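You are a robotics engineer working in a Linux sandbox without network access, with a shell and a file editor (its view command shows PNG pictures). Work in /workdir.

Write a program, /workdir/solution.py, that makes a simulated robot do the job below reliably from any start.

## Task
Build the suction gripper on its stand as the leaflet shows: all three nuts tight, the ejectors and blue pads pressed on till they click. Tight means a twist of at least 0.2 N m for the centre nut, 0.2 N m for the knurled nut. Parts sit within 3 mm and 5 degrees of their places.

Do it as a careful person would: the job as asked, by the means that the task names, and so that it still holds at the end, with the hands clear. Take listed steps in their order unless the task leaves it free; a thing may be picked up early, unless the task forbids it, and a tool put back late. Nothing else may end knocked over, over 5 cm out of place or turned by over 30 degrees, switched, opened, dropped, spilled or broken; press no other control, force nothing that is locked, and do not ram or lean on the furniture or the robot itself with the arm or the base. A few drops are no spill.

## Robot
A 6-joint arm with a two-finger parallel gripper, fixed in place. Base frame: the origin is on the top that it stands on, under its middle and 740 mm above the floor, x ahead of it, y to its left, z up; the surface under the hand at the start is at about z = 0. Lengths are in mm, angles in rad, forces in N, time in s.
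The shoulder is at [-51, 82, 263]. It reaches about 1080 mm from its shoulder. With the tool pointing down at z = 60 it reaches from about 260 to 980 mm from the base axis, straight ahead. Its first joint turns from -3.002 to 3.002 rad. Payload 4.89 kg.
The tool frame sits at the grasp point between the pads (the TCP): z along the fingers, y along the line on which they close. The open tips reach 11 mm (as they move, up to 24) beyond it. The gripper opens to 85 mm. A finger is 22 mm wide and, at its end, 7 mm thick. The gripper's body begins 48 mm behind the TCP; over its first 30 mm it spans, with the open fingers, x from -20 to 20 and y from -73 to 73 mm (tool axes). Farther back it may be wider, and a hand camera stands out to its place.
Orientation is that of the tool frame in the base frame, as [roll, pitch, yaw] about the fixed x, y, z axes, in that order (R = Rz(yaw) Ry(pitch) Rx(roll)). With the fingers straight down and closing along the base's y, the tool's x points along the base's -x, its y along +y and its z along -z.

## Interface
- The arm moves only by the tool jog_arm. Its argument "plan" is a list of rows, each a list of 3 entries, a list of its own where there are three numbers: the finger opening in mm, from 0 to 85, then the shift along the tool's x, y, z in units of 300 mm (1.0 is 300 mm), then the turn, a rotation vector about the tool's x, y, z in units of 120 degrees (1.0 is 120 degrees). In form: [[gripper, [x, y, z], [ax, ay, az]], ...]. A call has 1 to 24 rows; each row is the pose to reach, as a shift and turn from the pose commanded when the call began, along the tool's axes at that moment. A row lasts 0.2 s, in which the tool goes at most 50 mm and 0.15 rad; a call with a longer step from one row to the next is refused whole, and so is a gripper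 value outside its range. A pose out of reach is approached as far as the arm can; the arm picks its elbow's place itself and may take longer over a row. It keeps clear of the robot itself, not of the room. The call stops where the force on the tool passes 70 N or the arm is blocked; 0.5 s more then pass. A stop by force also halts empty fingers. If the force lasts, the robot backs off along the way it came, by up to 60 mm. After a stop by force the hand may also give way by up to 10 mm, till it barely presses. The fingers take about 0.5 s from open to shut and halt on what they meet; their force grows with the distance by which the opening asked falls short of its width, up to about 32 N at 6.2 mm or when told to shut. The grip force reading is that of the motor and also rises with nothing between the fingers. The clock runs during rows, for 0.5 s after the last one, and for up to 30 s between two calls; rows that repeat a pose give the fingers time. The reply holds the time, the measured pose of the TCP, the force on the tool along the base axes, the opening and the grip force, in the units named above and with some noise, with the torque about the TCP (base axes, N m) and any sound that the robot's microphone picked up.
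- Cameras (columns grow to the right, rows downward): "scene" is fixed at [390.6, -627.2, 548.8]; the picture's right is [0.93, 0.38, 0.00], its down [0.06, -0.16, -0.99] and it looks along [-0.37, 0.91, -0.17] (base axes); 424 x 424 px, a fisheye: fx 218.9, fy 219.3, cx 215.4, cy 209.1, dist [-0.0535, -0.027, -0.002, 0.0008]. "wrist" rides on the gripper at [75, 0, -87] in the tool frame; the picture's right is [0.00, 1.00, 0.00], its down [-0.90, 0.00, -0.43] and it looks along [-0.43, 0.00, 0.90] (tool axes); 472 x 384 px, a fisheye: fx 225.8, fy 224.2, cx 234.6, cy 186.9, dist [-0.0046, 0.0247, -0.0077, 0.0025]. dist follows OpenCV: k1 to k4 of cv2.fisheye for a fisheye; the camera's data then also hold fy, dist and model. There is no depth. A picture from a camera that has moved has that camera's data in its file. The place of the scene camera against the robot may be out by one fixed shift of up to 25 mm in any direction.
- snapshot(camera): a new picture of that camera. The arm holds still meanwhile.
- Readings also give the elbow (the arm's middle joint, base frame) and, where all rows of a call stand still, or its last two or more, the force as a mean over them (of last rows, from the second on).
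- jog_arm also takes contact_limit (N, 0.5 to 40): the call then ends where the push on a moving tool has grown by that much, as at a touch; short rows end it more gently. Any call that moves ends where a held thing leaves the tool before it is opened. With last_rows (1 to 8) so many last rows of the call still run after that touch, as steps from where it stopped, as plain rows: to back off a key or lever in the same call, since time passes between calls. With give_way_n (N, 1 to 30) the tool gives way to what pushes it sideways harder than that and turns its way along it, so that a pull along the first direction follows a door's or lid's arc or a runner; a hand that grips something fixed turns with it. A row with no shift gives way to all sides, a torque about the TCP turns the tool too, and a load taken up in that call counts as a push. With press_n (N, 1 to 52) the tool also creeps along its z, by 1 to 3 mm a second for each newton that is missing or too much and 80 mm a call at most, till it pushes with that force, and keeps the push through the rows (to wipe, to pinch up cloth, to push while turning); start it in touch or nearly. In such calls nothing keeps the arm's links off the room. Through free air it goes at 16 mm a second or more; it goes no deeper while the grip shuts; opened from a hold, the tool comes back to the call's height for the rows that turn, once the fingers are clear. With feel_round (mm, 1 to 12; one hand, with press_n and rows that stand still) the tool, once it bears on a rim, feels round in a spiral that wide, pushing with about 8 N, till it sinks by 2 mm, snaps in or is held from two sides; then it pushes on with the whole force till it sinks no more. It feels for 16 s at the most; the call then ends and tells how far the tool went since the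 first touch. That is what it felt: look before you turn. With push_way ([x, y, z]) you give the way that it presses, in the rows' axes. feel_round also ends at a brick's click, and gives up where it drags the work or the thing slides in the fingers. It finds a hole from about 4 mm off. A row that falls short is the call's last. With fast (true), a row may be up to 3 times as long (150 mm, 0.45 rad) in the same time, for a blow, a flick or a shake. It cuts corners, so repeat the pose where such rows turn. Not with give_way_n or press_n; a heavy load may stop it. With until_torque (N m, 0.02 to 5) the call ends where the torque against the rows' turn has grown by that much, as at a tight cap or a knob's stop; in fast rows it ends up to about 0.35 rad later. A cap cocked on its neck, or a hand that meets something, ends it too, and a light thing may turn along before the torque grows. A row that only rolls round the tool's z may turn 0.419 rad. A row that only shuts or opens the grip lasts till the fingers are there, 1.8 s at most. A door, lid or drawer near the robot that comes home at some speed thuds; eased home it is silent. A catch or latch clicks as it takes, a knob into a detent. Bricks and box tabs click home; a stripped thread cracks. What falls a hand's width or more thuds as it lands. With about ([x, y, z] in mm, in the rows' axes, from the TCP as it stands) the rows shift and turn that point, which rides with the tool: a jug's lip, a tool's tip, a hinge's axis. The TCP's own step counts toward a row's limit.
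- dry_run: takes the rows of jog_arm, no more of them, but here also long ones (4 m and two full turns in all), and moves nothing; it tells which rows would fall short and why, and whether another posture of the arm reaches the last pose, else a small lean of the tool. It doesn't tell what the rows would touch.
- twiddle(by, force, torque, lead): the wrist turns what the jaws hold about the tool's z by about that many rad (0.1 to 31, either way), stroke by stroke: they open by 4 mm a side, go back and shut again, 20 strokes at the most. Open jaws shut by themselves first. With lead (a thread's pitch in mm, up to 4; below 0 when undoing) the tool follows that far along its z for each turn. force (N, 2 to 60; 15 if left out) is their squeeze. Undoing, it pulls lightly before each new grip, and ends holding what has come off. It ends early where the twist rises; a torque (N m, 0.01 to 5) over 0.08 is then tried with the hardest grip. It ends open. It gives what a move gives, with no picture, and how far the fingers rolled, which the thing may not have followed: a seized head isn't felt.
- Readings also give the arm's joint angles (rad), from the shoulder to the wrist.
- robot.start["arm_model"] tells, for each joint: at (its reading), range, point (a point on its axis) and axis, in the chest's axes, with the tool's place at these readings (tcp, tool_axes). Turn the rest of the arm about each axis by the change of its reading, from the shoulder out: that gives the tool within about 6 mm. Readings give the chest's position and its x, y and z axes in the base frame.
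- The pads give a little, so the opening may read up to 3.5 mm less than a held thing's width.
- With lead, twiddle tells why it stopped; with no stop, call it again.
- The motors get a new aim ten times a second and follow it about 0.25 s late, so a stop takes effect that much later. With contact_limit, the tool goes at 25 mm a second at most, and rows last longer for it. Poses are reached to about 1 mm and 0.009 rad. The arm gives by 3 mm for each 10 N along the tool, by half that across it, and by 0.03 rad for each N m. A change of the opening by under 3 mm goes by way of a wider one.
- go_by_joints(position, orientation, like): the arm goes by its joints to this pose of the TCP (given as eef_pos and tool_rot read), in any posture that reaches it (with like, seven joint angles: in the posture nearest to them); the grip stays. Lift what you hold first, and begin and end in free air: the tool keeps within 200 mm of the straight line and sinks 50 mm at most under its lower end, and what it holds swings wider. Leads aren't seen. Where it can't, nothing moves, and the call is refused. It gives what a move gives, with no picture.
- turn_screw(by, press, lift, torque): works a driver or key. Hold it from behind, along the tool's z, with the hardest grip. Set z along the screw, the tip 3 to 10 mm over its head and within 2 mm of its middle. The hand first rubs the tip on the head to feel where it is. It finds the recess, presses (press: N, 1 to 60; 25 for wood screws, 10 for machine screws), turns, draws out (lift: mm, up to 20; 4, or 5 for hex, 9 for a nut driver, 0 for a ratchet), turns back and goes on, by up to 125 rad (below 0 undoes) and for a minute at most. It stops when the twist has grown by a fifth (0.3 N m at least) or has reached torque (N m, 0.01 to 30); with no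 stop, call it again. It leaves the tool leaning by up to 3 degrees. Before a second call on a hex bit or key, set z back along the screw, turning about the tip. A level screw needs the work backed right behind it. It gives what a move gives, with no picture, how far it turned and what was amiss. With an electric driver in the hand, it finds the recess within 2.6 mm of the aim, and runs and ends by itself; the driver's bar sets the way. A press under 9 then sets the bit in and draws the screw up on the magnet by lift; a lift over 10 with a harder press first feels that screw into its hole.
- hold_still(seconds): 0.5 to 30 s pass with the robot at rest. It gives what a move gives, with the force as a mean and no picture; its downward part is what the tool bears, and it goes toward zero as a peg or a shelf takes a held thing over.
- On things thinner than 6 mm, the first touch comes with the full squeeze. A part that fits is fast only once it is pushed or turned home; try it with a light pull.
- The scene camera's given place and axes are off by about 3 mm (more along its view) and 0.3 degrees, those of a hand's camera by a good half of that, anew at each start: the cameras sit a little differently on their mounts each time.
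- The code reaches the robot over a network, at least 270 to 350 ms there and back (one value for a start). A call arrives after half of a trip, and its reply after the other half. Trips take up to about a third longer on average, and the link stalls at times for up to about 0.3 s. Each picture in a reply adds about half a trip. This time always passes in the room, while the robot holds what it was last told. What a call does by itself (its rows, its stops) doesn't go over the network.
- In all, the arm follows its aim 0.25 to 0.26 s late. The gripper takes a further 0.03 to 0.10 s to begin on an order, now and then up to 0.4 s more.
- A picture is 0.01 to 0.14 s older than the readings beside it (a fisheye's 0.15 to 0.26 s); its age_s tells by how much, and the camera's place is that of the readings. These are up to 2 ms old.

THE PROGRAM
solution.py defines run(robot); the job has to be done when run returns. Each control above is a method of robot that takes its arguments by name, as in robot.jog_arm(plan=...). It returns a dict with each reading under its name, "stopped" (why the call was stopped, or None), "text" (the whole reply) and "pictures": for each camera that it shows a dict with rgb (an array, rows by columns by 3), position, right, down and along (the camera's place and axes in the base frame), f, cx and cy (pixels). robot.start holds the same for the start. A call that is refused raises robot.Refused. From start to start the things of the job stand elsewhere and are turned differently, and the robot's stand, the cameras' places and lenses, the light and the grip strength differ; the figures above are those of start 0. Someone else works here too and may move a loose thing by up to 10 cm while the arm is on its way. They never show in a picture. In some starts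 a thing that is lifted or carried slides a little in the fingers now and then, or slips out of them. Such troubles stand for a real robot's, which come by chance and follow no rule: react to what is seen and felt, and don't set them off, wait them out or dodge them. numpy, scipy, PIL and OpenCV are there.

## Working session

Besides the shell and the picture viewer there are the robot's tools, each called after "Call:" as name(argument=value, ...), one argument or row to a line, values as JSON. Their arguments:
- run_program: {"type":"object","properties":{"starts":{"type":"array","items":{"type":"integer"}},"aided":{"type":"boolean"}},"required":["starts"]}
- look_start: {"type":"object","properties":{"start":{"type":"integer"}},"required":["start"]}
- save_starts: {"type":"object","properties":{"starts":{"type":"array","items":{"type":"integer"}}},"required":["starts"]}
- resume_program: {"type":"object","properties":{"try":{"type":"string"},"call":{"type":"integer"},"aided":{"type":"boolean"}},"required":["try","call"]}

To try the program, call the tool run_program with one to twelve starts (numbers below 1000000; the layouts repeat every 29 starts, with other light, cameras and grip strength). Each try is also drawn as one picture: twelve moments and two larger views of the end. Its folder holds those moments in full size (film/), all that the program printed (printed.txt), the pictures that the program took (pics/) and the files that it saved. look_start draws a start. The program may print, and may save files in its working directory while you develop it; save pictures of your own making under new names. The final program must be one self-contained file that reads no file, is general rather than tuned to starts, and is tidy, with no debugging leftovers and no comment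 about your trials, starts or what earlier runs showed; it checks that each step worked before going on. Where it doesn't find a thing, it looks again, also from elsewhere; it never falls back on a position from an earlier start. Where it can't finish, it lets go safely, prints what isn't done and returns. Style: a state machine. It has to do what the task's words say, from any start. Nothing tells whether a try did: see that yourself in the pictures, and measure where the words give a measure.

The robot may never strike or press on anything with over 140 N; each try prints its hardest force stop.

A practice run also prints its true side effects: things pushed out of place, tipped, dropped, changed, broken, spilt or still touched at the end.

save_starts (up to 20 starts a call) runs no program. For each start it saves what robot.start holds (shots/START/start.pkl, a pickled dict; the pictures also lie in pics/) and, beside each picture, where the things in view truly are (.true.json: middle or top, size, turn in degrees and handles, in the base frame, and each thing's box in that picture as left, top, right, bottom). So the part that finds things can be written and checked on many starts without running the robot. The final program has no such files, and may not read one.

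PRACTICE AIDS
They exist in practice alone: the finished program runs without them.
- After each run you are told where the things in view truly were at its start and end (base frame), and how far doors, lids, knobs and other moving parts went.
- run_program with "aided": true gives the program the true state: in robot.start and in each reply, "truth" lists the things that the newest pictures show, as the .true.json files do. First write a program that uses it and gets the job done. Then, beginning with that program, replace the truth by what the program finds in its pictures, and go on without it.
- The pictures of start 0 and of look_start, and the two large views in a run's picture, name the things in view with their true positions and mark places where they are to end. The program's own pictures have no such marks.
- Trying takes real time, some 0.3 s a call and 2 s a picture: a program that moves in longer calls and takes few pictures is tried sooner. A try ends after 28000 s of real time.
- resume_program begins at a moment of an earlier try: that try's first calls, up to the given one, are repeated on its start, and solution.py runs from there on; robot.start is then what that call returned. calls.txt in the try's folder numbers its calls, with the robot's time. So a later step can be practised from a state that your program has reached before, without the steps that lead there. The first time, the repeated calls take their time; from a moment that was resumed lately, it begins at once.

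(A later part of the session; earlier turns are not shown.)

```bash
cd /workdir; cat dev/p1_geo.py; cat tmp/lib.py tmp/ed.py
```

```text
"""Builds the suction gripper on its stand, in the order of the leaflet.

The hand camera finds the bench, the stand and the parts by fitting edge
models to its pictures.  Each part is fetched, measured in the fingers, put on
with force feedback and checked before the next one is begun.
Units: mm, rad, N, N m.  Poses are 4 x 4 matrices in the base frame.
"""
import contextlib
import dataclasses
import functools
import itertools

import cv2
import numpy as np
from scipy.spatial.transform import Rotation

PI = np.pi
UP = np.array([0.0, 0.0, 1.0])


# ------------------------------------------------------------------ geometry

def unit(v):
    v = np.asarray(v, float)
    return v / np.maximum(np.linalg.norm(v, axis=-1, keepdims=True), 1e-12)


def wrap(angle, period=2 * PI):
    return (angle + period / 2) % period - period / 2


def heading(angle):
    return np.array([np.cos(angle), np.sin(angle), 0.0])


def turn(vector):
    return cv2.Rodrigues(np.asarray(vector, float))[0]


def turn_vector(R):
    return Rotation.from_matrix(R[:3, :3]).as_rotvec()


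def pose(p=(0, 0, 0), R=np.eye(3)):
    T = np.eye(4)
    T[:3, :3], T[:3, 3] = R, p
    return T


def shift(x=0.0, y=0.0, z=0.0):
    return pose((x, y, z))


def spin(x=0.0, y=0.0, z=0.0):
    return pose(R=turn((x, y, z)))


def level(p, yaw):
    return pose(p, turn((0, 0, yaw)))


def inverse(T):
    return pose(-T[:3, :3].T @ T[:3, 3], T[:3, :3].T)


def at(T, points):
    return np.asarray(points, float) @ T[:3, :3].T + T[:3, 3]


def nudged(T, step):
    """T shifted by step[:3] and turned by step[3:], both in its own axes."""
    return T @ pose(step[:3], turn(step[3:]))


def gap(A, B):
    """The step that takes A to B (the inverse of nudged)."""
    D = inverse(A) @ B
    return np.r_[D[:3, 3], turn_vector(D)]


def yaw_of(T):
    return np.arctan2(T[1, 0], T[0, 0])


def tilt_of(T):
    return np.arccos(np.clip(T[2, 2], -1, 1))


def apart(A, B):
    return np.linalg.norm(A[:3, 3] - B[:3, 3])


FLIP = spin(x=PI)


class Solid:
    """Boxes (x0, y0, z0, x1, y1, z1) and, from piece number rods on, upright rods (x, y, z0, z1, r)."""

    def __init__(self, boxes=(), rods=()):
        boxes = np.array(boxes, float).reshape(-1, 6)
        rods = np.array(rods, float).reshape(-1, 5)
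        rod_middle = np.c_[rods[:, :2], rods[:, 2:4].mean(1)]
        rod_half = np.c_[rods[:, 4], rods[:, 4], (rods[:, 3] - rods[:, 2]) / 2]
        self.middle = np.vstack([(boxes[:, :3] + boxes[:, 3:]) / 2, rod_middle])
        self.half = np.vstack([np.abs(boxes[:, 3:] - boxes[:, :3]) / 2, rod_half])
        self.rods = len(boxes)
        self.radius = np.linalg.norm(np.abs(self.middle) + self.half, axis=1).max()
        self.low, self.high = (self.middle - self.half).min(0), (self.middle + self.half).max(0)

    def _offsets(self, points):
        return np.float32(points).T[:, None] - np.float32(self.middle).T[..., None]

    def distances(self, points):
        """Signed distances, a row for each piece and a column for each point."""
        local, half = self._offsets(points), np.float32(self.half).T[..., None]
        x, y, z = np.abs(local) - half
        x[self.rods:] = np.hypot(*local[:2, self.rods:]) - half[0, self.rods:]
        y[self.rods:] = -1e6
        outside = np.maximum(x, 0) ** 2 + np.maximum(y, 0) ** 2 + np.maximum(z, 0) ** 2
        return np.sqrt(outside) + np.minimum(np.maximum(np.maximum(x, y), z), 0)

    def _crossings(self, points, eye, grow):
        """Where the line from each point (0) to the eye (1) enters and leaves each piece."""
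        start, half = self._offsets(points), np.float32(self.half).T[..., None] + grow
        way = np.float32(eye - points + 1e-5).T[:, None]
        middle, span = -start / way, half / np.abs(way)
        first, last = (middle - span).max(0), (middle + span).min(0)
        start, way, radius = start[:2, self.rods:], way[:2], half[0, self.rods:]
        square, along = (way * way).sum(0), (way * start).sum(0)
        root = np.sqrt(np.maximum(along * along - square * ((start * start).sum(0) - radius * radius), 0))
        first[self.rods:] = np.maximum(first[self.rods:], (-along - root) / square)
        last[self.rods:] = np.minimum(last[self.rods:], (-along + root) / square)
        return first, last

    def hides(self, points, eye, margin=1.2):
        """Which points lie behind a piece as seen from the eye."""
        grow = np.where(self.distances(points) < margin + 0.3, np.float32(-0.45), np.float32(margin))
        first, last = self._crossings(points, eye, grow)
        return ((first < last) & (last > 0) & (first < 1)).any(0)

    def covers(self, points, eye):
        """Which points lie within the silhouette as seen from the eye."""
        first, last = self._crossings(points, eye, np.float32(0))
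        return (first < last).any(0)

    def skins(self, spacing):
        """For each piece, points on its surface about that far apart."""
        for i, (middle, half) in enumerate(zip(self.middle, self.half)):
            steps = [np.linspace(-1, 1, int(np.ceil(2 * h / spacing)) + 1) for h in half]
            grid = np.stack(np.meshgrid(*steps), -1).reshape(-1, 3)
            grid = grid[np.abs(grid).max(1) > 0.999]
            if i >= self.rods:
                grid[:, :2] = unit(grid[:, :2]) * np.abs(grid[:, :2]).max(1, keepdims=True)
            yield middle + grid * half

    def skin(self, spacing):
        return np.vstack(list(self.skins(spacing)))


def block(half_x, half_y, z0, z1, x=0.0, y=0.0):
    return (x - half_x, y - half_y, z0, x + half_x, y + half_y, z1)


def tip_reach(opening):
    """How far the finger tips reach beyond the TCP at this opening."""
    return 24.3 - 57.15 * (1 - np.sqrt(1 - (opening / 114.3 - 0.1) ** 2))


def gripper_solid(opening, grow=0.0):
    """The palm, the fingers, their links and the plug in the tool frame, grown outward by so much."""
    inner, outer, tip = opening / 2, opening / 2 + grow, tip_reach(opening)
    finger, link = 11 + grow, 20 + grow
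    boxes = [(-link, -45, -78, link, 45, -48)]
    for side in (-1, 1):
        boxes += [(-finger, side * inner, tip - 38, finger, side * (outer + 7.5), tip),
                  (-finger, side * inner, tip - 38, finger, side * (outer + 14), tip - 20),
                  (-link, side * (inner - 2), tip - 58, link, side * (outer + 30), tip - 38),
                  (-link, side * 10, -78, link, side * max(outer + 31, 62), tip - 56)]
    return Solid(boxes + [(-55 - grow, -18 - grow, -112, -38, 18 + grow, -76)])


@functools.lru_cache(maxsize=None)
def gripper_points(opening, grow=0.0):
    """Points on the gripper's surface, closer together on the fingers."""
    solid = gripper_solid(opening, grow)
    return np.vstack([fine if i in (1, 5) else coarse
                      for i, (fine, coarse) in enumerate(zip(solid.skins(4.5), solid.skins(9)))])


class Kinematics:
    """The six-joint arm, with its lengths taken from the robot's own model.
    With its wrist flipped it reaches nearer to its base, but less far."""

    def __init__(self, start):
        model = start["arm_model"]
        real = [0, 1, 3, 4, 5, 6]
        points = np.array(model["point"])[real] + start["chest position"]
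        tcp = np.array(model["tcp"]) + start["chest position"]
        side = np.array(model["axis"][1])
        self.limits = np.array(model["range"])[real]
        self.hub = points[0]
        self.offsets = (points - self.hub) @ side
        links = np.diff(points, axis=0)
        links = np.linalg.norm(links - np.outer(links @ side, side), axis=1)
        self.upper, self.fore = links[1:3]
        self.wrist = abs((points[5] - points[4]) @ model["axis"][5])
        self.hand = np.linalg.norm(np.cross(tcp - points[4], model["axis"][5]))
        self.flipped = False

    @contextlib.contextmanager
    def posture(self, flipped):
        """Reckons with that posture of the wrist for a while."""
        real, self.flipped = self.flipped, flipped
        try:
            yield
        finally:
            self.flipped = real

    def coordinates(self, T):
        """Pan, the wrist's reach and height, its pitch, its yaw and the roll."""
        z = T[:3, 2]
        centre = T[:3, 3] - self.hand * z - self.hub
        distance = np.hypot(*centre[:2])
        if distance < self.offsets[4] + 5:
            return None
        pan = np.arctan2(centre[1], centre[0]) - np.arcsin(self.offsets[4] / distance)
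        out, side = heading(pan), heading(pan + PI / 2)
        pitch = np.arctan2(-z @ out, -z[2])
        back = np.sin(pitch) * UP - np.cos(pitch) * out
        roll = np.arctan2(T[:3, 0] @ np.cross(z, back), T[:3, 0] @ back)
        yaw = np.arccos(np.clip(z @ side, -1, 1))
        angles = (pitch + PI, -yaw, wrap(roll + PI)) if self.flipped else (pitch, yaw, roll)
        return np.array([pan, centre @ out, centre[2], *angles])

    def tool(self, coordinates):
        pan, reach, height, pitch, yaw, roll = coordinates
        out, side = heading(pan), heading(pan + PI / 2)
        back = np.sin(pitch) * UP - np.cos(pitch) * out
        z = np.cos(yaw) * side - np.sin(yaw) * (np.sin(pitch) * out + np.cos(pitch) * UP)
        x = np.cos(roll) * back + np.sin(roll) * np.cross(z, back)
        centre = self.hub + reach * out + self.offsets[4] * side + height * UP
        return pose(centre + self.hand * z, np.column_stack([x, np.cross(z, x), z]))

    def joints(self, T):
        """The joint angles for this tool pose, or None if it is out of reach."""
        coordinates = self.coordinates(T)
        if coordinates is None:
            return None
        pan, reach, height, pitch, yaw, roll = coordinates
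        reach -= self.wrist * np.cos(pitch)
        height += self.wrist * np.sin(pitch)
        bend = (reach ** 2 + height ** 2 - self.upper ** 2 - self.fore ** 2) \
            / (2 * self.upper * self.fore)
        if abs(bend) > 1:
            return None
        elbow = np.arccos(bend)
        lift = np.arctan2(reach, height) - np.arctan2(
            self.fore * np.sin(elbow), self.upper + self.fore * bend)
        q = np.array([pan, lift, elbow, lift + elbow - pitch, yaw, roll])
        spare = np.array([0.05, 0.05, 0.04, 0.05, 0.05, 0.04])
        inside = (q > self.limits[:, 0] + spare) & (q < self.limits[:, 1] - spare)
        return q if inside.all() and 0.22 < elbow < 2.72 and 0.3 < abs(yaw) < PI - 0.3 else None

    def spheres(self, q):
        """Centres and radii of seven spheres for each link: the pedestal, the shoulder,
        the upper arm, the elbow, the forearm and the two of the wrist."""
        out, side = heading(q[0]), heading(q[0] + PI / 2)

        def along(angle):
            return np.sin(angle) * out + np.cos(angle) * UP

        elbow = self.hub + self.upper * along(q[1])
        wrist = elbow + self.fore * along(q[1] + q[2])
        forward = along(q[1] + q[2] - q[3] + PI / 2)
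        upper, fore, hand = (self.offsets[i] * side for i in (1, 2, 4))
        links = [(self.hub - 160 * UP, self.hub + 20 * UP, 64), (self.hub, self.hub + upper, 64),
                 (self.hub + upper + (elbow - self.hub) * 0.2, elbow + upper, 64),
                 (elbow + upper * 1.1, elbow + fore, 64), (elbow + fore, wrist + fore, 52),
                 (wrist - 20 * side, wrist + hand, 48),
                 (wrist + hand - 25 * forward, wrist + hand + self.wrist * forward, 48)]
        steps = np.linspace(0, 1, 7)[:, None]
        return np.array([np.c_[a + steps * (b - a), np.full(7, radius)] for a, b, radius in links])
import sys,pickle,glob,os,json
exec(''.join(open(f).read() for f in sorted(glob.glob('/workdir/dev/p[1-8]_*.py'))))
np.set_printoptions(precision=2,suppress=True,linewidth=170)
_a=np.arctan2(0.431,0.9023); NOM=pose([75,0,-87.25],np.array([[0,1,0],[-np.cos(_a),0,-np.sin(_a)],[-np.sin(_a),0,np.cos(_a)]]).T)
RUNS=sorted([r.split('/')[-2] for r in glob.glob('/workdir/runs/01[012]*/survey.pkl')],key=lambda s:int(s.split('start')[1]))
def draw(view,items,S=4,half=(70,60),centre=None,others=()):
    c=view.project(items[0][1][:3,3] if centre is None else np.array(centre,float)); x0=int(c[0]-half[0]); y0=int(c[1]-half[1])
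    M=np.array([[S,0,-(x0-0.5)*S-0.5],[0,S,-(y0-0.5)*S-0.5]],float)
    im=cv2.warpAffine(view.rgb[:,:,::-1].copy(),M,(int(2*half[0]*S),int(2*half[1]*S)),flags=cv2.INTER_CUBIC)
    for shape,T in items:
        o=Outline(shape,T,view,others).search(1.5); m=o.misses(T) if len(o.points) else []
        for p,w,e in zip(o.pixels,o.weights,m):
            q=M@[p[0],p[1],1]
            cv2.circle(im,(int(q[0]*16),int(q[1]*16)),18,(0,255,255) if (w>0.25 and abs(e)<0.8) else (255,0,255),-1,cv2.LINE_AA,4)
    return im
def grid(ims,n,out='/workdir/tmp/a.png'):
    ims=list(ims)
    while len(ims)%n: ims.append(np.zeros_like(ims[0]))
    cv2.imwrite(out,np.vstack([np.hstack(ims[i:i+n]) for i in range(0,len(ims),n)]))
def survey(run):
    d=pickle.load(open(f'/workdir/runs/{run}/survey.pkl','rb'))
    d['views']=[View(pic,given_pose(pic)@inverse(NOM),NOM,w) for tag,pic,tool,w in d['log']]; return d
def tri(obs):
    A=np.zeros((3,3));b=np.zeros(3)
    for v,uv in obs:
        d=v.rays(uv); M=np.eye(3)-np.outer(d,d); A+=M; b+=M@v.eye
    P=np.linalg.solve(A,b)
    return P,[round(float(np.linalg.norm(v.project(P)-uv)),1) for v,uv in obs]
def ortho(v,T,w,h,res,z=0):
    xs=np.arange(-w/2,w/2+1e-6,res); ys=-np.arange(-h/2,h/2+1e-6,res)
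    P=at(T,np.stack([*np.meshgrid(xs,ys),np.full((len(ys),len(xs)),z)],-1))
    return v.colours(P)[:,:,::-1].astype(np.uint8).copy()
KIND={k.name:k for k in FINDING_ORDER+[STANDS]}
def load(run):
    d=pickle.load(open((glob.glob(f'/workdir/runs/{run}/views.pkl')+glob.glob(f'/workdir/runs/{run}*/views.pkl'))[0],'rb')); V=[]
    for t,rgb,tool,op,f,c,dist,held,things in d['views']:
        v=View(dict(f=f[0],fy=f[1],cx=c[0],cy=c[1],dist=dist,rgb=rgb),tool,d['mount'],op); v.t,v.held,v.things=t,held,things; V.append(v)
    d['V']=V; return d
def label(im,t): cv2.putText(im,str(t),(4,16),0,0.55,(0,0,255),2); return im
def raw(v,P,S=4,half=(50,45)): return draw(v,[],S,half,P)
def bench_at(d,i,drop=None):
    b=Bench(d['mat']); b.unknown=[]; b.furniture.append(Thing(LEAFLET,d['leaflet']))
    st=[T for n,T in d['V'][i].things if n=='stand'][0]
    for n,T in d['V'][i].things:
        k=KIND[n]
        if drop is not None and np.linalg.norm(T[:3,3]-drop)<25 and k.faces: continue
        (b.fixtures if not k.faces else b.built if T[2,3]>45 and np.linalg.norm(at(inverse(st),T[:3,3])[:2]/(160,70))<1.3 else b.loose).append(Thing(k.shape,T,k))
    return b
def track(d,name,P=None,R=150):
    last=None
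    for i,tr in enumerate(d['truths']):
        cur=sorted((tuple(t['centre']),t['tilt']) for t in tr or [] if name in t['name'] and (P is None or np.linalg.norm(np.array(t['centre'])-P)<R))
        if cur and cur!=last: print(i,d['V'][i].t,cur); last=cur
import types,time
def job_at(d,i,drop=None):
    J=Job.__new__(Job); J.arm=Kinematics(d['start']); b=J.bench=bench_at(d,i,drop)
    J.planner=Planner(J.arm,pose(at(b.mat,(0,-150,250)),FLIP[:3,:3]))
    J.home=level(at(b.mat,(0,-170,330)),yaw_of(b.mat)-PI/2)@FLIP
    J.hand=types.SimpleNamespace(mount=d['mount'],aim=J.home,T=J.home,width=85,opening=85,reply={'joint angles':[0]*7,'time_s':0})
    J.grasper=Grasper(J.planner,b,J.hand); J.seats=leaflet_order([t for t in b.fixtures if t.kind is STANDS][0]); J.hints=[];J.missed=[];J.shunned=[];J.bad_spots=[];J.held=None;J.setbacks=0
    for s in J.seats:
        for t in b.built:
            if t.kind is s.kind and apart(t.T,s.goal)<8: s.part=t; s.done=True
    J.seat=next((s for s in J.seats if not s.done),None)
    return J
def show(g,p): return g and 'cost %.1f sq %d flip %d open %d back %d worldlean %d tip %s'%(g.cost,g.square,g.flipped,g.opening,g.back,np.degrees(PI-tilt_of(p.T@g.tool)),at(g.tool,(0,0,tip_reach(g.width))))
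def load2(run):
    """views of a clean run from its pics; the survey is redone"""
    R=f'/workdir/runs/{run}'; times={int(l.split()[0]):float(l.split()[1]) for l in open(R+'/calls.txt')}; times[0]=0; V=[]
    for f in sorted(glob.glob(R+'/pics/*_wrist.json'),key=lambda f:int(f.split('/')[-1].split('_')[0])):
        p=json.load(open(f)); p['rgb']=cv2.imread(f[:-4]+'png')[:,:,::-1].copy(); v=View(p,given_pose(p)@inverse(NOM),NOM,85); v.n=int(f.split('/')[-1].split('_')[0]); V.append(v)
    snaps=[0]+[float(l.split()[1]) for l in open(R+'/calls.txt') if 'snapshot' in l]
    for v,t in zip(V,snaps): v.t=t
    c=f'/workdir/tmp/{run}.pkl'
    if not os.path.exists(c):
        mat=find_mat(V[:3])[0]; b=Bench(mat); L=find_leaflet(mat,[V[3]])[0]
        t0=float(open(R+'/printed.txt').read().split()[0]); S=[v for v in V[4:] if v.t<=t0+0.5]; views,close=S[:-6],S[-6:]
        L=find_leaflet(mat,best_views(L[:3,3],views,5))[0]; b.furniture.append(Thing(LEAFLET,L))
        chart,tries=Chart(mat,views,blockers(b.furniture)),[]
        for seed in itertools.islice(chart.patches(STANDS.paint,STANDS.height,STANDS.half,0),6): tries+=[b.identify(STANDS,seed,[v]) for v in best_views(seed[:3,3],views,2)]
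        T=max(tries,key=lambda p:p[1])[0]; mount,T,share=calibrate(STAND,T,close+best_views(at(T,40*UP),views,4),NOM)
        for v in V: v.remount(mount)
        b.fixtures.append(Thing(STAND,T,STANDS)); b.detect(S)
        pickle.dump(dict(mat=mat,leaflet=L,mount=mount,things=[(t.kind.name,t.T) for t in b.things()+b.doubts],n=len(b.things())),open(c,'wb'))
    d=pickle.load(open(c,'rb'))
    for v in V: v.remount(d['mount']); v.things=d['things'][:d['n']]
    d['V']=V; s=f"/workdir/shots/{run.split('start')[1]}/start.pkl"
    if os.path.exists(s): d['start']=pickle.load(open(s,'rb'))
    return d
def during(d,a,b): return [v for v in d['V'] if a<=v.t<=b]
def sheet(views,n=4,S=0.7): grid([label(cv2.resize(v.rgb[:,:,::-1].copy(),None,fx=S,fy=S,interpolation=cv2.INTER_AREA if S<1 else cv2.INTER_CUBIC),'%.0f'%v.t) for v in views],n)
def built_to(J,n):
    b=J.bench
    for s in J.seats[:n]:
        s.done=True; s.part=Thing(s.kind.shape,s.T,s.kind); b.built.append(s.part)
    J.seat=J.seats[n]
import glob
def sub(n,a,b):
    f=glob.glob(f'/workdir/dev/p{n}_*.py')[0] if isinstance(n,int) else n
    s=open(f).read(); assert s.count(a)==1,(f,a[:80],s.count(a)); open(f,'w').write(s.replace(a,b))
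def span(n,a,z,b):
    f=glob.glob(f'/workdir/dev/p{n}_*.py')[0]
    s=open(f).read(); assert s.count(a)==1,(f,a,s.count(a)); i=s.index(a); j=s.index(z,i+1) if z else len(s); open(f,'w').write(s[:i]+b+s[j:])
```

```bash
cd /workdir; cat dev/p2_vision.py; cat tmp/gp.py; ls runs | tail -30; df -h /workdir | tail -1; nproc
```

```text
# -------------------------------------------------------------------- vision

ANY = (0, 0, 0)
LIGHT, PALE, DARK = (0.5, 0.3, 0.2), (0.7, -0.2, 0.4), (-0.25, -0.5, -0.25)
RED, GREEN, BLUE, GOLD = (0.5, -0.7, -0.1), (-1.0, 1.0, 0.0), (-0.3, -0.5, 0.8), (0.4, 0.3, -0.8)
HOLE, FAINT_HOLE = (-0.8, -0.1, -0.1), (-1.5, 0.0, -1.5)
GRAZING = 0.2


def circle(z, radius, x=0.0, y=0.0):
    """Points, tangents and outward directions."""
    count = int(np.clip(4 * radius, 14, 80))
    out = np.array([heading(2 * PI * i / count) for i in range(count)])
    return (x, y, z) + radius * out, np.cross(UP, out), out


def segment(begin, end):
    """Points and tangents."""
    begin, end = np.array(begin, float), np.array(end, float)
    length, along = np.linalg.norm(end - begin), unit(end - begin)
    steps = np.linspace(2, length - 2, int(np.clip(length / 2, 8, 60)))
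    return begin + steps[:, None] * along, np.tile(along, (len(steps), 1))


class Shape:
    """A solid and the edges that it shows.  A cue is the mix of red, green and
    blue in which the inner side of an edge is the brighter one."""

    def __init__(self, boxes=(), rods=()):
        self.solid = Solid(boxes, rods)
        self.tops, self.corners, self.flanks = np.zeros((0, 14)), np.zeros((0, 11)), np.zeros((0, 7))

    def skin(self):
        return self.solid.skin(7)

    @staticmethod
    def _rows(table, *columns):
        count = len(columns[0])
        return np.vstack([table, np.hstack([np.broadcast_to(c, (count, np.shape(c)[-1])) for c in columns])])

    def ring(self, z, radius, cue, x=0.0, y=0.0, wall=0.0, face=1):
        """A circle on a top face (or, at -1, a bottom face), with a wall of that height behind it."""
        self.tops = self._rows(self.tops, *circle(z, radius, x, y), cue, [wall, face])
        return self

    def line(self, begin, end, out, cue, wall=0.0):
        self.tops = self._rows(self.tops, *segment(begin, end), out, cue, [wall, 1])
        return self

    def rim(self, z, half_x, half_y, cue, wall=0.0):
        """A rectangle round a top face, with a wall of that height under it."""
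        for s in (-1, 1):
            self.line((s * half_x, -half_y, z), (s * half_x, half_y, z), (s, 0, 0), cue, wall)
            self.line((-half_x, s * half_y, z), (half_x, s * half_y, z), (0, s, 0), cue, wall)
        return self

    def flank(self, z0, z1, radius, cue, x=0.0, y=0.0):
        """The two sides of an upright rod."""
        heights = np.linspace(z0, z1, max(3, int((z1 - z0) / 1.5)))
        self.flanks = self._rows(self.flanks, np.outer(heights, UP) + (x, y, 0), [radius], cue)
        return self

    def silhouette(self, cue, pieces, rises=(-1.0, 1.0)):
        """The outline of these pieces of the solid, for the lines of sight that rise within that range."""
        for i in pieces:
            (x, y, z), half = self.solid.middle[i], self.solid.half[i]
            if i >= self.solid.rods:
                corners = [circle(z + s * half[2], half[0], x, y)[:2] for s in (-1, 1)]
                if half[2] > 3:
                    self.flank(z - half[2] + 1, z + half[2] - 1, half[0], cue, x, y)
            else:
                ends = [np.array(signs) for signs in itertools.product((-1, 1), repeat=3)]
                corners = [segment(a * half + (x, y, z), b * half + (x, y, z))
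                           for a, b in itertools.combinations(ends, 2) if a @ b == 1]
            for points, along in corners:
                self.corners = self._rows(self.corners, points, along, cue, rises)
        return self

    def _top_edges(self, eye, pixel):
        """A wall that faces the eye has a foot, and a crease that may not show;
        the two are left out where they blur into one."""
        rows = self.tops[unit(eye - self.tops[:, :3])[:, 2] * self.tops[:, 13] > GRAZING]
        (wall, face), sight = rows[:, 12:].T, eye - rows[:, :3]
        rows = np.c_[rows[:, :12], np.ones(len(rows))]
        facing = (sight * rows[:, 6:9]).sum(1)
        width = wall * facing / np.hypot(facing, sight[:, 2]) / np.linalg.norm(sight, axis=1) / pixel
        feet, creases = rows[width > 2.8], rows[width > 2.8]
        feet[:, 2] -= (wall * face)[width > 2.8]
        creases[:, 9:] = 0
        return [rows[width < 0.5], feet, creases]

    def _flank_edges(self, eye):
        toward = (eye - self.flanks[:, :3]) * (1, 1, 0)
        ratio = self.flanks[:, 3:4] / np.maximum(np.linalg.norm(toward, axis=1, keepdims=True), 1e-6)
        seen = ratio[:, 0] < 0.4
        flanks, toward, ratio = self.flanks[seen], unit(toward[seen]), ratio[seen]
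        for side in (-1, 1):
            out = ratio * toward + side * np.sqrt(1 - ratio ** 2) * np.cross(UP, toward)
            yield np.column_stack([flanks[:, :3] + flanks[:, 3:4] * out, 0 * out + UP,
                                   out, flanks[:, 4:], np.ones(len(out))])

    def _silhouette_edges(self, eye):
        rises = unit(eye - self.corners[:, :3])[:, 2]
        corners = self.corners[(self.corners[:, 9] <= rises) & (rises <= self.corners[:, 10])]
        points = corners[:, :3]
        out = unit(np.cross(corners[:, 3:6], eye - points))
        left, right = (self.solid.covers(points + s * out, eye) for s in (-0.1, 0.1))
        out[right] *= -1
        return np.column_stack([corners[:, :6], out, corners[:, 6:9], np.ones(len(out))])[left != right]

    def edges(self, eye, pixel):
        """Rows of point, tangent, outward direction, cue and whether the edge has to show."""
        return np.vstack([*self._top_edges(eye, pixel), *self._flank_edges(eye), self._silhouette_edges(eye)])


def given_pose(picture):
    axes = np.column_stack([picture[k] for k in ("right", "down", "along")])
    return pose(picture["position"], Rotation.from_matrix(axes).as_matrix())


class View:
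    """One fisheye picture, taken at this tool pose.  mount is the camera's pose on the tool."""

    def __init__(self, picture, tool, mount, opening):
        self.focal = np.array([picture["f"], picture["fy"]])
        self.centre = np.array([picture["cx"], picture["cy"]])
        self.dist = np.array(picture["dist"])
        self.rgb = np.asarray(picture["rgb"], np.uint8)
        self.tool, self.opening, self.gain = tool, opening, 1.0
        self.remount(mount)
        self._slopes = None

    def remount(self, mount):
        self.pose = self.tool @ mount
        self.eye = self.pose[:3, 3]
        self.clear = np.zeros(self.rgb.shape[:2], np.uint8)
        cv2.circle(self.clear, tuple(int(c) for c in self.centre), self.rgb.shape[1] // 2 - 2, 1, -1)
        for skin in gripper_solid(self.opening).skins(20):
            cv2.fillConvexPoly(self.clear, cv2.convexHull(np.int32(self.project(at(self.tool, skin)) + 0.5)), 0)
        self.clear = cv2.erode(self.clear, np.ones((7, 7)), borderValue=0).astype(bool)

    def _stretch(self, angle):
        square, k = angle * angle, self.dist
        return 1 + square * (k[0] + square * (k[1] + square * (k[2] + square * k[3])))

    def project(self, points, camera=None):
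        camera = self.pose if camera is None else camera
        q = (points - camera[:3, 3]) @ camera[:3, :3]
        radius = np.maximum(np.hypot(q[..., 0], q[..., 1]), 1e-9)
        angle = np.minimum(np.arctan2(radius, q[..., 2]), 1.45)
        scale = angle * self._stretch(angle) / radius
        return self.centre + self.focal * q[..., :2] * scale[..., None]

    def rays(self, pixels):
        xy = (np.asarray(pixels, float) - self.centre) / self.focal
        radius = angle = np.maximum(np.linalg.norm(xy, axis=-1, keepdims=True), 1e-9)
        for _ in range(8):
            angle = radius / self._stretch(angle)
        return np.concatenate([xy * np.sin(angle) / radius, np.cos(angle)], -1) @ self.pose[:3, :3].T

    def on_plane(self, pixels, height):
        rays = self.rays(pixels)
        return self.eye + rays * (height - self.eye[2]) / np.minimum(rays[..., 2:], -1e-3)

    def sees(self, points, others=()):
        """Which points are in the picture and behind neither the gripper nor others."""
        pixels = np.clip(np.int32(self.project(points) + 0.5), 0, np.array(self.clear.shape[::-1]) - 1)
        seen = self.clear[pixels[..., 1], pixels[..., 0]]
        for solid, T in others:
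            back = inverse(T)
            local, eye = at(back, points[seen]), at(back, self.eye)
            near = np.linalg.norm(np.cross(unit(local - eye), eye), axis=1) < solid.radius + 2
            if near.any():
                near[near] = solid.hides(local[near], eye)
                seen[seen] = ~near
        return seen

    def colours(self, points):
        return self.sample(self.rgb, self.project(points)).astype(float)

    @staticmethod
    def sample(image, pixels):
        count = pixels.size // 2
        grid = np.resize(pixels.astype(np.float32), (count // 256 + 1, 256, 2))
        values = cv2.remap(image, grid, None, cv2.INTER_CUBIC, borderMode=cv2.BORDER_REPLICATE)
        return values.reshape(-1, 3)[:count].reshape(*pixels.shape[:-1], 3)

    def contrast(self, pixels, normals, cues):
        """Edge strength at pixels (n, m, 2) across normals (n, 2), in grey levels a pixel."""
        if self._slopes is None:
            smooth = cv2.GaussianBlur(self.rgb.astype(np.float32), (0, 0), 0.5)
            self._slopes = [cv2.Scharr(smooth, -1, *d, scale=1 / 32) for d in ((1, 0), (0, 1))]
        slope = self.gain * sum(self.sample(s, pixels) * normals[:, None, i, None] for i, s in enumerate(self._slopes))
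        return np.where(cues.any(1)[:, None], -np.einsum("nmc,nc->nm", slope, cues),
                        np.sqrt((slope ** 2).mean(2)))


class Outline:
    """The edges of a shape that one view should show, and where it shows them."""

    def __init__(self, shape, T, view, others=()):
        rows = shape.edges(at(inverse(T), view.eye), 1 / view.focal[0])
        rows = rows[view.sees(at(T, rows[:, :3]), [(shape.solid, T), *others])]
        self.view, self.points, self.cues, self.due = view, rows[:, :3], rows[:, 9:12], rows[:, 12] > 0
        self.pixels = view.project(at(T, self.points))
        along = unit(view.project(at(T, self.points + 0.2 * rows[:, 3:6])) - self.pixels)
        out = view.project(at(T, self.points + 0.2 * rows[:, 6:9])) - self.pixels
        normals = along[:, ::-1] * (1, -1)
        self.normals = normals * np.where((normals * out).sum(1) < 0, -1, 1)[:, None]
        self.found, self.weights = self.pixels, np.zeros(len(rows))

    def search(self, reach):
        """Looks that many pixels to each side of every point for its edge."""
        if not len(self.points):
            return self
        pitch = 0.25 if reach < 2.5 else 0.5
        steps = np.arange(-reach - 0.5, reach + 0.51, pitch)
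        strength = self.view.contrast(self.pixels[:, None] + steps[:, None] * self.normals[:, None],
                                      self.normals, self.cues)
        before, here, after = strength[:, :-2], strength[:, 1:-1], strength[:, 2:]
        peaks = np.where((here >= before) & (here > after), np.maximum(here, 0), 0)
        best = (peaks * np.exp(-0.7 * (steps[1:-1] / reach) ** 2)).argmax(1)
        rows = np.arange(len(best))
        before, here, after = before[rows, best], here[rows, best], after[rows, best]
        fine = np.clip(0.5 * (after - before) / np.maximum(2 * here - before - after, 1e-6), -1, 1)
        self.found = self.pixels + (steps[1:-1][best] + pitch * fine)[:, None] * self.normals
        self.weights = np.clip((peaks[rows, best] - 2.5) / 8, 0, 1)
        return self

    def best_shift(self, reach):
        """The share of the outline that meets edges at the best shift within reach, and that shift in pixels."""
        steps = np.arange(-reach, reach + 1, 1.5)
        shifts, due = np.stack(np.meshgrid(steps, steps), -1).reshape(-1, 2), np.flatnonzero(self.due)[::2]
        if len(due) < 6:
            return 0.0, shifts[0]
        strength = self.view.contrast(self.pixels[due, None] + shifts, self.normals[due], self.cues[due])
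        shares = np.clip(strength / 10, -0.3, 1).sum(0) / max(len(due), 12)
        return shares.max(), shifts[shares.argmax()]

    def misses(self, T, camera=None):
        return ((self.view.project(at(T, self.points), camera) - self.found) * self.normals).sum(-1)

    def slopes(self, T, pivot):
        """How the misses change with each of the six steps of a pivot that carries T."""
        moved = np.array([at(pivot @ step @ inverse(pivot) @ T, self.points) for step in SMALL_STEPS])
        return ((self.view.project(moved) - self.pixels) * self.normals).sum(-1).T / SMALL


SMALL = FIXED = 1e-5
SMALL_STEPS = [nudged(np.eye(4), step) for step in SMALL * np.eye(6)]
LOOSE = np.array([20, 20, 20, 0.3, 0.3, 0.3])


def solve(misses, slopes, weights, scale, off, spread):
    """The step that best cancels the misses (pixels), discounting those beyond scale,
    for unknowns that stand at off and are expected within spread of zero."""
    stiffness = (0.5 / np.asarray(spread, float)) ** 2
    step = np.zeros(len(off))
    for _ in range(5):
        trust = weights / (1 + ((misses + slopes @ step) / scale) ** 2) ** 2
        step = -np.linalg.solve(slopes.T @ (trust[:, None] * slopes) + np.diag(stiffness),
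                                slopes.T @ (trust * misses) + stiffness * off)
    return step


def fit(shape, T, views, others=(), spread=LOOSE, reaches=(5, 3, 2, 1.5), pivot=None):
    """The pose near T at which the shape's edges lie on those in the views, and the share
    of its edges found there.  spread is the play in the axes of the pivot, level if not given."""
    pivot = anchor = level(T[:3, 3], yaw_of(T)) if pivot is None else pivot
    carried = inverse(pivot) @ T
    for reach in reaches:
        outlines = [Outline(shape, T, view, others).search(reach) for view in views]
        weights = np.concatenate([o.weights for o in outlines])
        if weights.sum() < 6:
            return T, 0.0
        misses = np.concatenate([o.misses(T) for o in outlines])
        slopes = np.vstack([o.slopes(T, pivot) for o in outlines])
        pivot = nudged(pivot, solve(misses, slopes, weights, 0.55 * reach, gap(anchor, pivot), spread))
        T = pivot @ carried
    hits = np.concatenate([(np.minimum(2 * o.weights, 1) * (np.abs(o.misses(T)) < 0.8))[o.due] for o in outlines])
    return T, hits.sum() / max(len(hits), 25)


def calibrate(shape, T, views, mount):
    """The camera's pose on the tool and the pose of a level shape, from views of it."""
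    first_mount, first_T = mount, T
    spread = np.array([5, 5, 6, 0.006, 0.006, 0.006, 20, 20, FIXED, FIXED, FIXED, 0.2])
    for reach in (8, 6, 4, 3, 2, 1.5, 1.5):
        outlines = [Outline(shape, T, view).search(reach) for view in views]
        misses = np.concatenate([o.misses(T) for o in outlines])
        by_mount = [np.concatenate([o.misses(T, o.view.pose @ step) for o in outlines]) for step in SMALL_STEPS]
        slopes = np.hstack([(np.array(by_mount) - misses).T / SMALL, np.vstack([o.slopes(T, T) for o in outlines])])
        weights = np.concatenate([o.weights for o in outlines])
        step = solve(misses, slopes, weights, 0.55 * reach, np.r_[gap(first_mount, mount), gap(first_T, T)], spread)
        mount, T = nudged(mount, step[:6]), nudged(T, step[6:])
        for view in views:
            view.remount(mount)
    return mount, T, np.average(np.abs(misses) < 0.8, weights=weights)
exec(open('/workdir/tmp/lib.py').read())
import time,types
W=pickle.load(open('/workdir/tmp/worlds.pkl','rb'))
KIND={k.name:k for k in FINDING_ORDER+[STANDS]}
def make(w):
    J=Job.__new__(Job); J.arm=Kinematics(w['start']); b=J.bench=Bench(w['M']); b.unknown=[]
    b.furniture.append(Thing(LEAFLET,w['L']))
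    for n,T in w['things']:
        k=KIND[n]; (b.loose if k.faces else b.fixtures).append(Thing(k.shape,T,k))
    J.planner=Planner(J.arm,pose(at(b.mat,(0,-150,250)),FLIP[:3,:3]))
    home=level(at(b.mat,(0,-170,330)),yaw_of(b.mat)-PI/2)@FLIP
    J.hand=types.SimpleNamespace(mount=NOM,aim=home,width=85,opening=85,reply={'joint angles':[0]*7,'time_s':0})
    J.grasper=Grasper(J.planner,b,J.hand); J.seats=leaflet_order(b.fixtures[0]); J.hints=[];J.missed=[];J.shunned=[];J.bad_spots=[];J.held=None;J.setbacks=0
    return J
def sim(r):
    J=make(W[r]); b=J.bench; H=J.hand; out=[]; t0=time.process_time(); n=0
    def go(T,tag):
        way=J.way_to(T)
        if way is None: out.append('NOWAY '+tag)
        H.aim=T; return len(way or [])
    rows=0
    while n<45:
        n+=1; t=time.process_time()
        try: st=J.choose()
        except Setback as e:
            out.append('SETBACK '+str(e)); J.hints=[]; s=J.seat; s.done=True; s.part=Thing(s.kind.shape,s.T,s.kind); b.built.append(s.part); continue
        if st==J.finish: break
        if st==J.search:
            out.append('missing '+J.seat.kind.name); s=J.seat; s.done=True; s.part=Thing(s.kind.shape,s.T,s.kind); b.built.append(s.part); continue
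        g,p=J.grasp,J.part; T=p.T@g.tool; H.opening=H.width=g.opening
        if g.flipped!=J.arm.flipped:
            H.follow=lambda way:setattr(H,'aim',way[-1]); H.swing=lambda T,j:(setattr(H,'aim',T),H.reply.update({'joint angles':[0,0,0,0,0,-1 if g.flipped else 1,0]}))
            try: J.take_posture(g.flipped); out.append('FLIP' if g.flipped else 'unflip')
            except Setback as e: out.append(str(e).upper()); J.arm.flipped=g.flipped
        rows+=go(T@shift(z=-g.back),'pick '+p.kind.name); b.loose.remove(p); J.held=inverse(g.tool); H.aim=T@g.way_out[-1]
        tag=f"{p.kind.name[:5]}{g.cost:.1f}"
        if J.aside or not g.square:
            spot=J.free_spot(p,g,J.held)
            if spot is None: out.append('NOSPOT '+tag); spot=p.T
            rows+=go(shift(z=40)@spot@g.tool,'aside'); p.T=p.kind.settled(spot); b.loose.append(p); H.aim=spot@g.tool@shift(z=-55)
            out.append(('EARLY ' if J.aside else 'regrasp ')+tag)
        else:
            goal=J.grasper.seating(J.seat,g.width,J.held); s=J.seat
            rows+=go(shift(z=s.kind.entry+24)@goal@g.tool,'seat '+p.kind.name); s.done=True; s.part=p; p.T=s.goal; b.built.append(p); H.aim=shift(z=55)@goal@g.tool
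            if g.cost>1: out.append(tag)
        J.held=None
        if time.process_time()-t>25: out.append('slow%.0f'%(time.process_time()-t))
    print(r,'cpu %.0f'%(time.process_time()-t0),'rows',rows,out,flush=True)
if __name__=='__main__':
    import multiprocessing as mp
    rs=[r for r in RUNS if r in W and (len(sys.argv)<2 or r.split('start')[1] in sys.argv[1:])]
    with mp.Pool(2) as p: p.map(sim,rs,1)
029_start22
029_start25
029_start27
029_start6
029_start7
029_start9
030_start1
030_start10
030_start13
030_start14
030_start15
030_start16
030_start18
030_start2
030_start23
030_start4
030_start5
030_start8
031_start293
031_start296
031_start298
031_start303
031_start306
031_start309
031_start310
031_start314
031_start315
031_start316
031_start317
031_start318
/dev/vda        252G  2.5G   79G   4% /
2
```

```bash
cd /workdir; for s in 298 303 309; do echo == $s; cut -c1-130 runs/031_start$s/printed.txt | uniq -c -f2 | head -50; done
```

```text
== 298
      1    82.6 s  found 17 of 17 parts
      1   111.3 s  put_aside: the pad plate slipped out of the fingers
      1   147.7 s  put the pad aside
      9   165.1 s  put_aside: the spot isn't bare
      1   211.8 s  put_aside: the ejector slipped out of the fingers
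      1   324.0 s  put the centre nut aside
      1   355.0 s  the flange adapter is on
      1   440.6 s  put_on: the cross beam slipped out of the fingers
     20   475.2 s  choose: the cross beam can't be grasped
      1 not done: cross beam, centre nut, pad plate, pad plate, knurled nut, knurled nut, ejector, ejector, pad, pad, pad, pad, pad, pad, 
== 303
      1    78.2 s  found 16 of 17 parts
      1   128.1 s  put the pad plate aside
      2   158.6 s  put the pad aside
      1   214.7 s  the flange adapter is on
      1   255.9 s  the cross beam is on
      1   479.1 s  the centre nut is on
      2   520.5 s  the pad plate is on
      1   783.1 s  the knurled nut is on
      1   810.3 s  put the knurled nut aside
      1  1038.5 s  the knurled nut is on
      2  1075.0 s  the ejector is on
      6  1137.1 s  the pad is on
      1  1325.5 s  put the pad aside
      1  1352.0 s  the pad is on
     21  1352.0 s  choose: the pad can't be grasped
      1 not done: pad
== 309
      1    80.6 s  found 14 of 17 parts
      1   156.4 s  put the pad aside
      1   184.3 s  put the knurled nut aside
      1   219.4 s  the flange adapter is on
      1   248.9 s  the cross beam is on
      1   496.2 s  the centre nut is on
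      1   526.9 s  the pad plate is on
      1   560.4 s  put the pad plate aside
      1   585.7 s  put_on: the pad plate slipped out of the fingers
      1   628.4 s  the pad plate is on
      1   645.9 s  put_aside: the knurled nut slipped out of the fingers
      1   869.8 s  the knurled nut is on
      1   902.7 s  put the knurled nut aside
      1   928.7 s  put_on: the knurled nut slipped out of the fingers
      1  1363.9 s  the knurled nut is nowhere to be seen
      1 not done: knurled nut, ejector, ejector, pad, pad, pad, pad, pad, pad, pad, pad
```

```bash
cd /workdir; grep -H "slipped\|turned in" runs/031_*/printed.txt | cut -c1-150; ls runs/031_start309; cat tmp/mc.py | head -60
```

```text
runs/031_start298/printed.txt:  111.3 s  put_aside: the pad plate slipped out of the fingers
runs/031_start298/printed.txt:  211.8 s  put_aside: the ejector slipped out of the fingers
runs/031_start298/printed.txt:  440.6 s  put_on: the cross beam slipped out of the fingers
runs/031_start306/printed.txt:  494.4 s  put_on: the pad plate slipped out of the fingers
runs/031_start309/printed.txt:  585.7 s  put_on: the pad plate slipped out of the fingers
runs/031_start309/printed.txt:  645.9 s  put_aside: the knurled nut slipped out of the fingers
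runs/031_start309/printed.txt:  928.7 s  put_on: the knurled nut slipped out of the fingers
runs/031_start310/printed.txt:  318.9 s  put_on: the cross beam slipped out of the fingers
runs/031_start310/printed.txt: 1245.7 s  put_on: the ejector slipped out of the fingers
runs/031_start314/printed.txt:  132.8 s  put_aside: the pad plate slipped out of the fingers
runs/031_start314/printed.txt:  316.3 s  put_aside: the centre nut has turned in the fingers
runs/031_start314/printed.txt:  648.0 s  put_on: the pad plate slipped out of the fingers
runs/031_start314/printed.txt: 1165.6 s  put_aside: the ejector has turned in the fingers
runs/031_start314/printed.txt: 1177.7 s  put_aside: the ejector has turned in the fingers
runs/031_start314/printed.txt: 1205.8 s  put_on: the ejector slipped out of the fingers
runs/031_start315/printed.txt:  147.0 s  put_aside: the pad plate slipped out of the fingers
runs/031_start315/printed.txt: 1951.5 s  put_aside: the ejector has turned in the fingers
runs/031_start317/printed.txt:  177.0 s  put_on: the flange adapter slipped out of the fingers
runs/031_start318/printed.txt:  737.0 s  put_on: the knurled nut slipped out of the fingers
runs/031_start318/printed.txt: 1334.2 s  put_on: the pad slipped out of the fingers
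runs/031_start318/printed.txt: 1707.9 s  put_aside: the pad has turned in the fingers
calls.txt
film
film.png
pics
printed.txt
solution.py
exec(open('/workdir/tmp/gp.py').read().split("if __name__")[0])
def trial(seed):
    rnd=np.random.default_rng(seed); r=RUNS[rnd.integers(len(RUNS))]; J=make(W[r]); b=J.bench; H=J.hand
    n=int(rnd.choice([0,1,2,3,4,5,6,7,8,9,11,13,15,16])); kind=J.seats[n].kind
    if len(sys.argv)>3 and sys.argv[3]!='-':
        n=int(rnd.choice([i for i,s in enumerate(J.seats) if s.kind.name.startswith(sys.argv[3]) and (sys.argv[3]!='pad' or s.kind is PADS)])); kind=J.seats[n].kind
    for s in J.seats[:n]:
        s.done=True; s.part=Thing(s.kind.shape,s.T,s.kind); b.built.append(s.part)
        p=[t for t in b.loose if t.kind is s.kind]
        if p: b.loose.remove(p[0])
    st=b.fixtures[0].T
    b.loose=[t for t in b.loose if t.kind is not kind and (np.abs(at(inverse(st),t.T[:3,3])[:2])>(200,110)).any()]
    for _ in range(500):
        xy=at(st,(*rnd.uniform(-1,1,2)*(190,110),0)) if rnd.random()<0.75 else at(W[r]['L'],(rnd.uniform(-200,200),rnd.uniform(-40,-8),0))
        o=np.eye(4) if not kind.odd or rnd.random()<0.25 else kind.odd[0] if rnd.random()<0.3 else kind.odd[rnd.integers(len(kind.odd))]
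        if len(sys.argv)>4: xy=at(b.mat,(rnd.uniform(-300,300),-170,0))
        deck=rnd.random()<0.3 and not kind.leans
        z=b.floor(np.r_[xy[:2],100 if deck else 5])
        T=level((*xy[:2],z),rnd.uniform(0,7))@o; pts=at(T,kind.shape.skin)
        if all(t.room(pts)>(-0.6 if len(sys.argv)<5 or t is b.table else 35) for t in b.obstacles()): break
    part=Thing(kind.shape,T,kind); b.loose.append(part); out=[]; t0=time.process_time()
    tag=f"{seed} {r[9:]} seat{n} {kind.name} at {np.round(at(inverse(st),middle_of(kind,T)))} tilt {np.degrees(tilt_of(T)):.0f}"
    ok=False
    for k in range(6):
        try: s=J.choose()
        except Setback as e: out.append('FAIL '+str(e)); break
        g,p=J.grasp,J.part; T=p.T@g.tool; H.opening=H.width=g.opening
        if g.flipped!=J.arm.flipped:
            H.follow=lambda way:setattr(H,'aim',way[-1]); H.swing=lambda T,j:(setattr(H,'aim',T),H.reply.update({'joint angles':[0,0,0,0,0,-1 if g.flipped else 1,0]}))
            J.take_posture(g.flipped)
        if J.way_to(T@shift(z=-g.back)) is None: out.append('NOWAY')
        b.loose.remove(p); J.held=inverse(g.tool); H.aim=T@g.way_out[-1]
        out.append(f"{p.kind.name[:5]}{g.cost:.1f}")
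        if g.square: ok=True; break
        spot=J.free_spot(p,g,J.held); p.T=p.kind.settled(spot); b.loose.append(p); H.aim=spot@g.tool@shift(z=-55); J.held=None; out.append('%d>%d'%(180-np.degrees(tilt_of(T)),180-np.degrees(tilt_of(spot@g.tool))))
    print('ok  ' if ok and 'NOWAY' not in out else 'BAD ',tag,out,'cpu %.0f'%(time.process_time()-t0),flush=True)
if __name__=='__main__':
    import multiprocessing as mp
    with mp.Pool(2) as p: p.map(trial,range(int(sys.argv[1]),int(sys.argv[2])),1)
```

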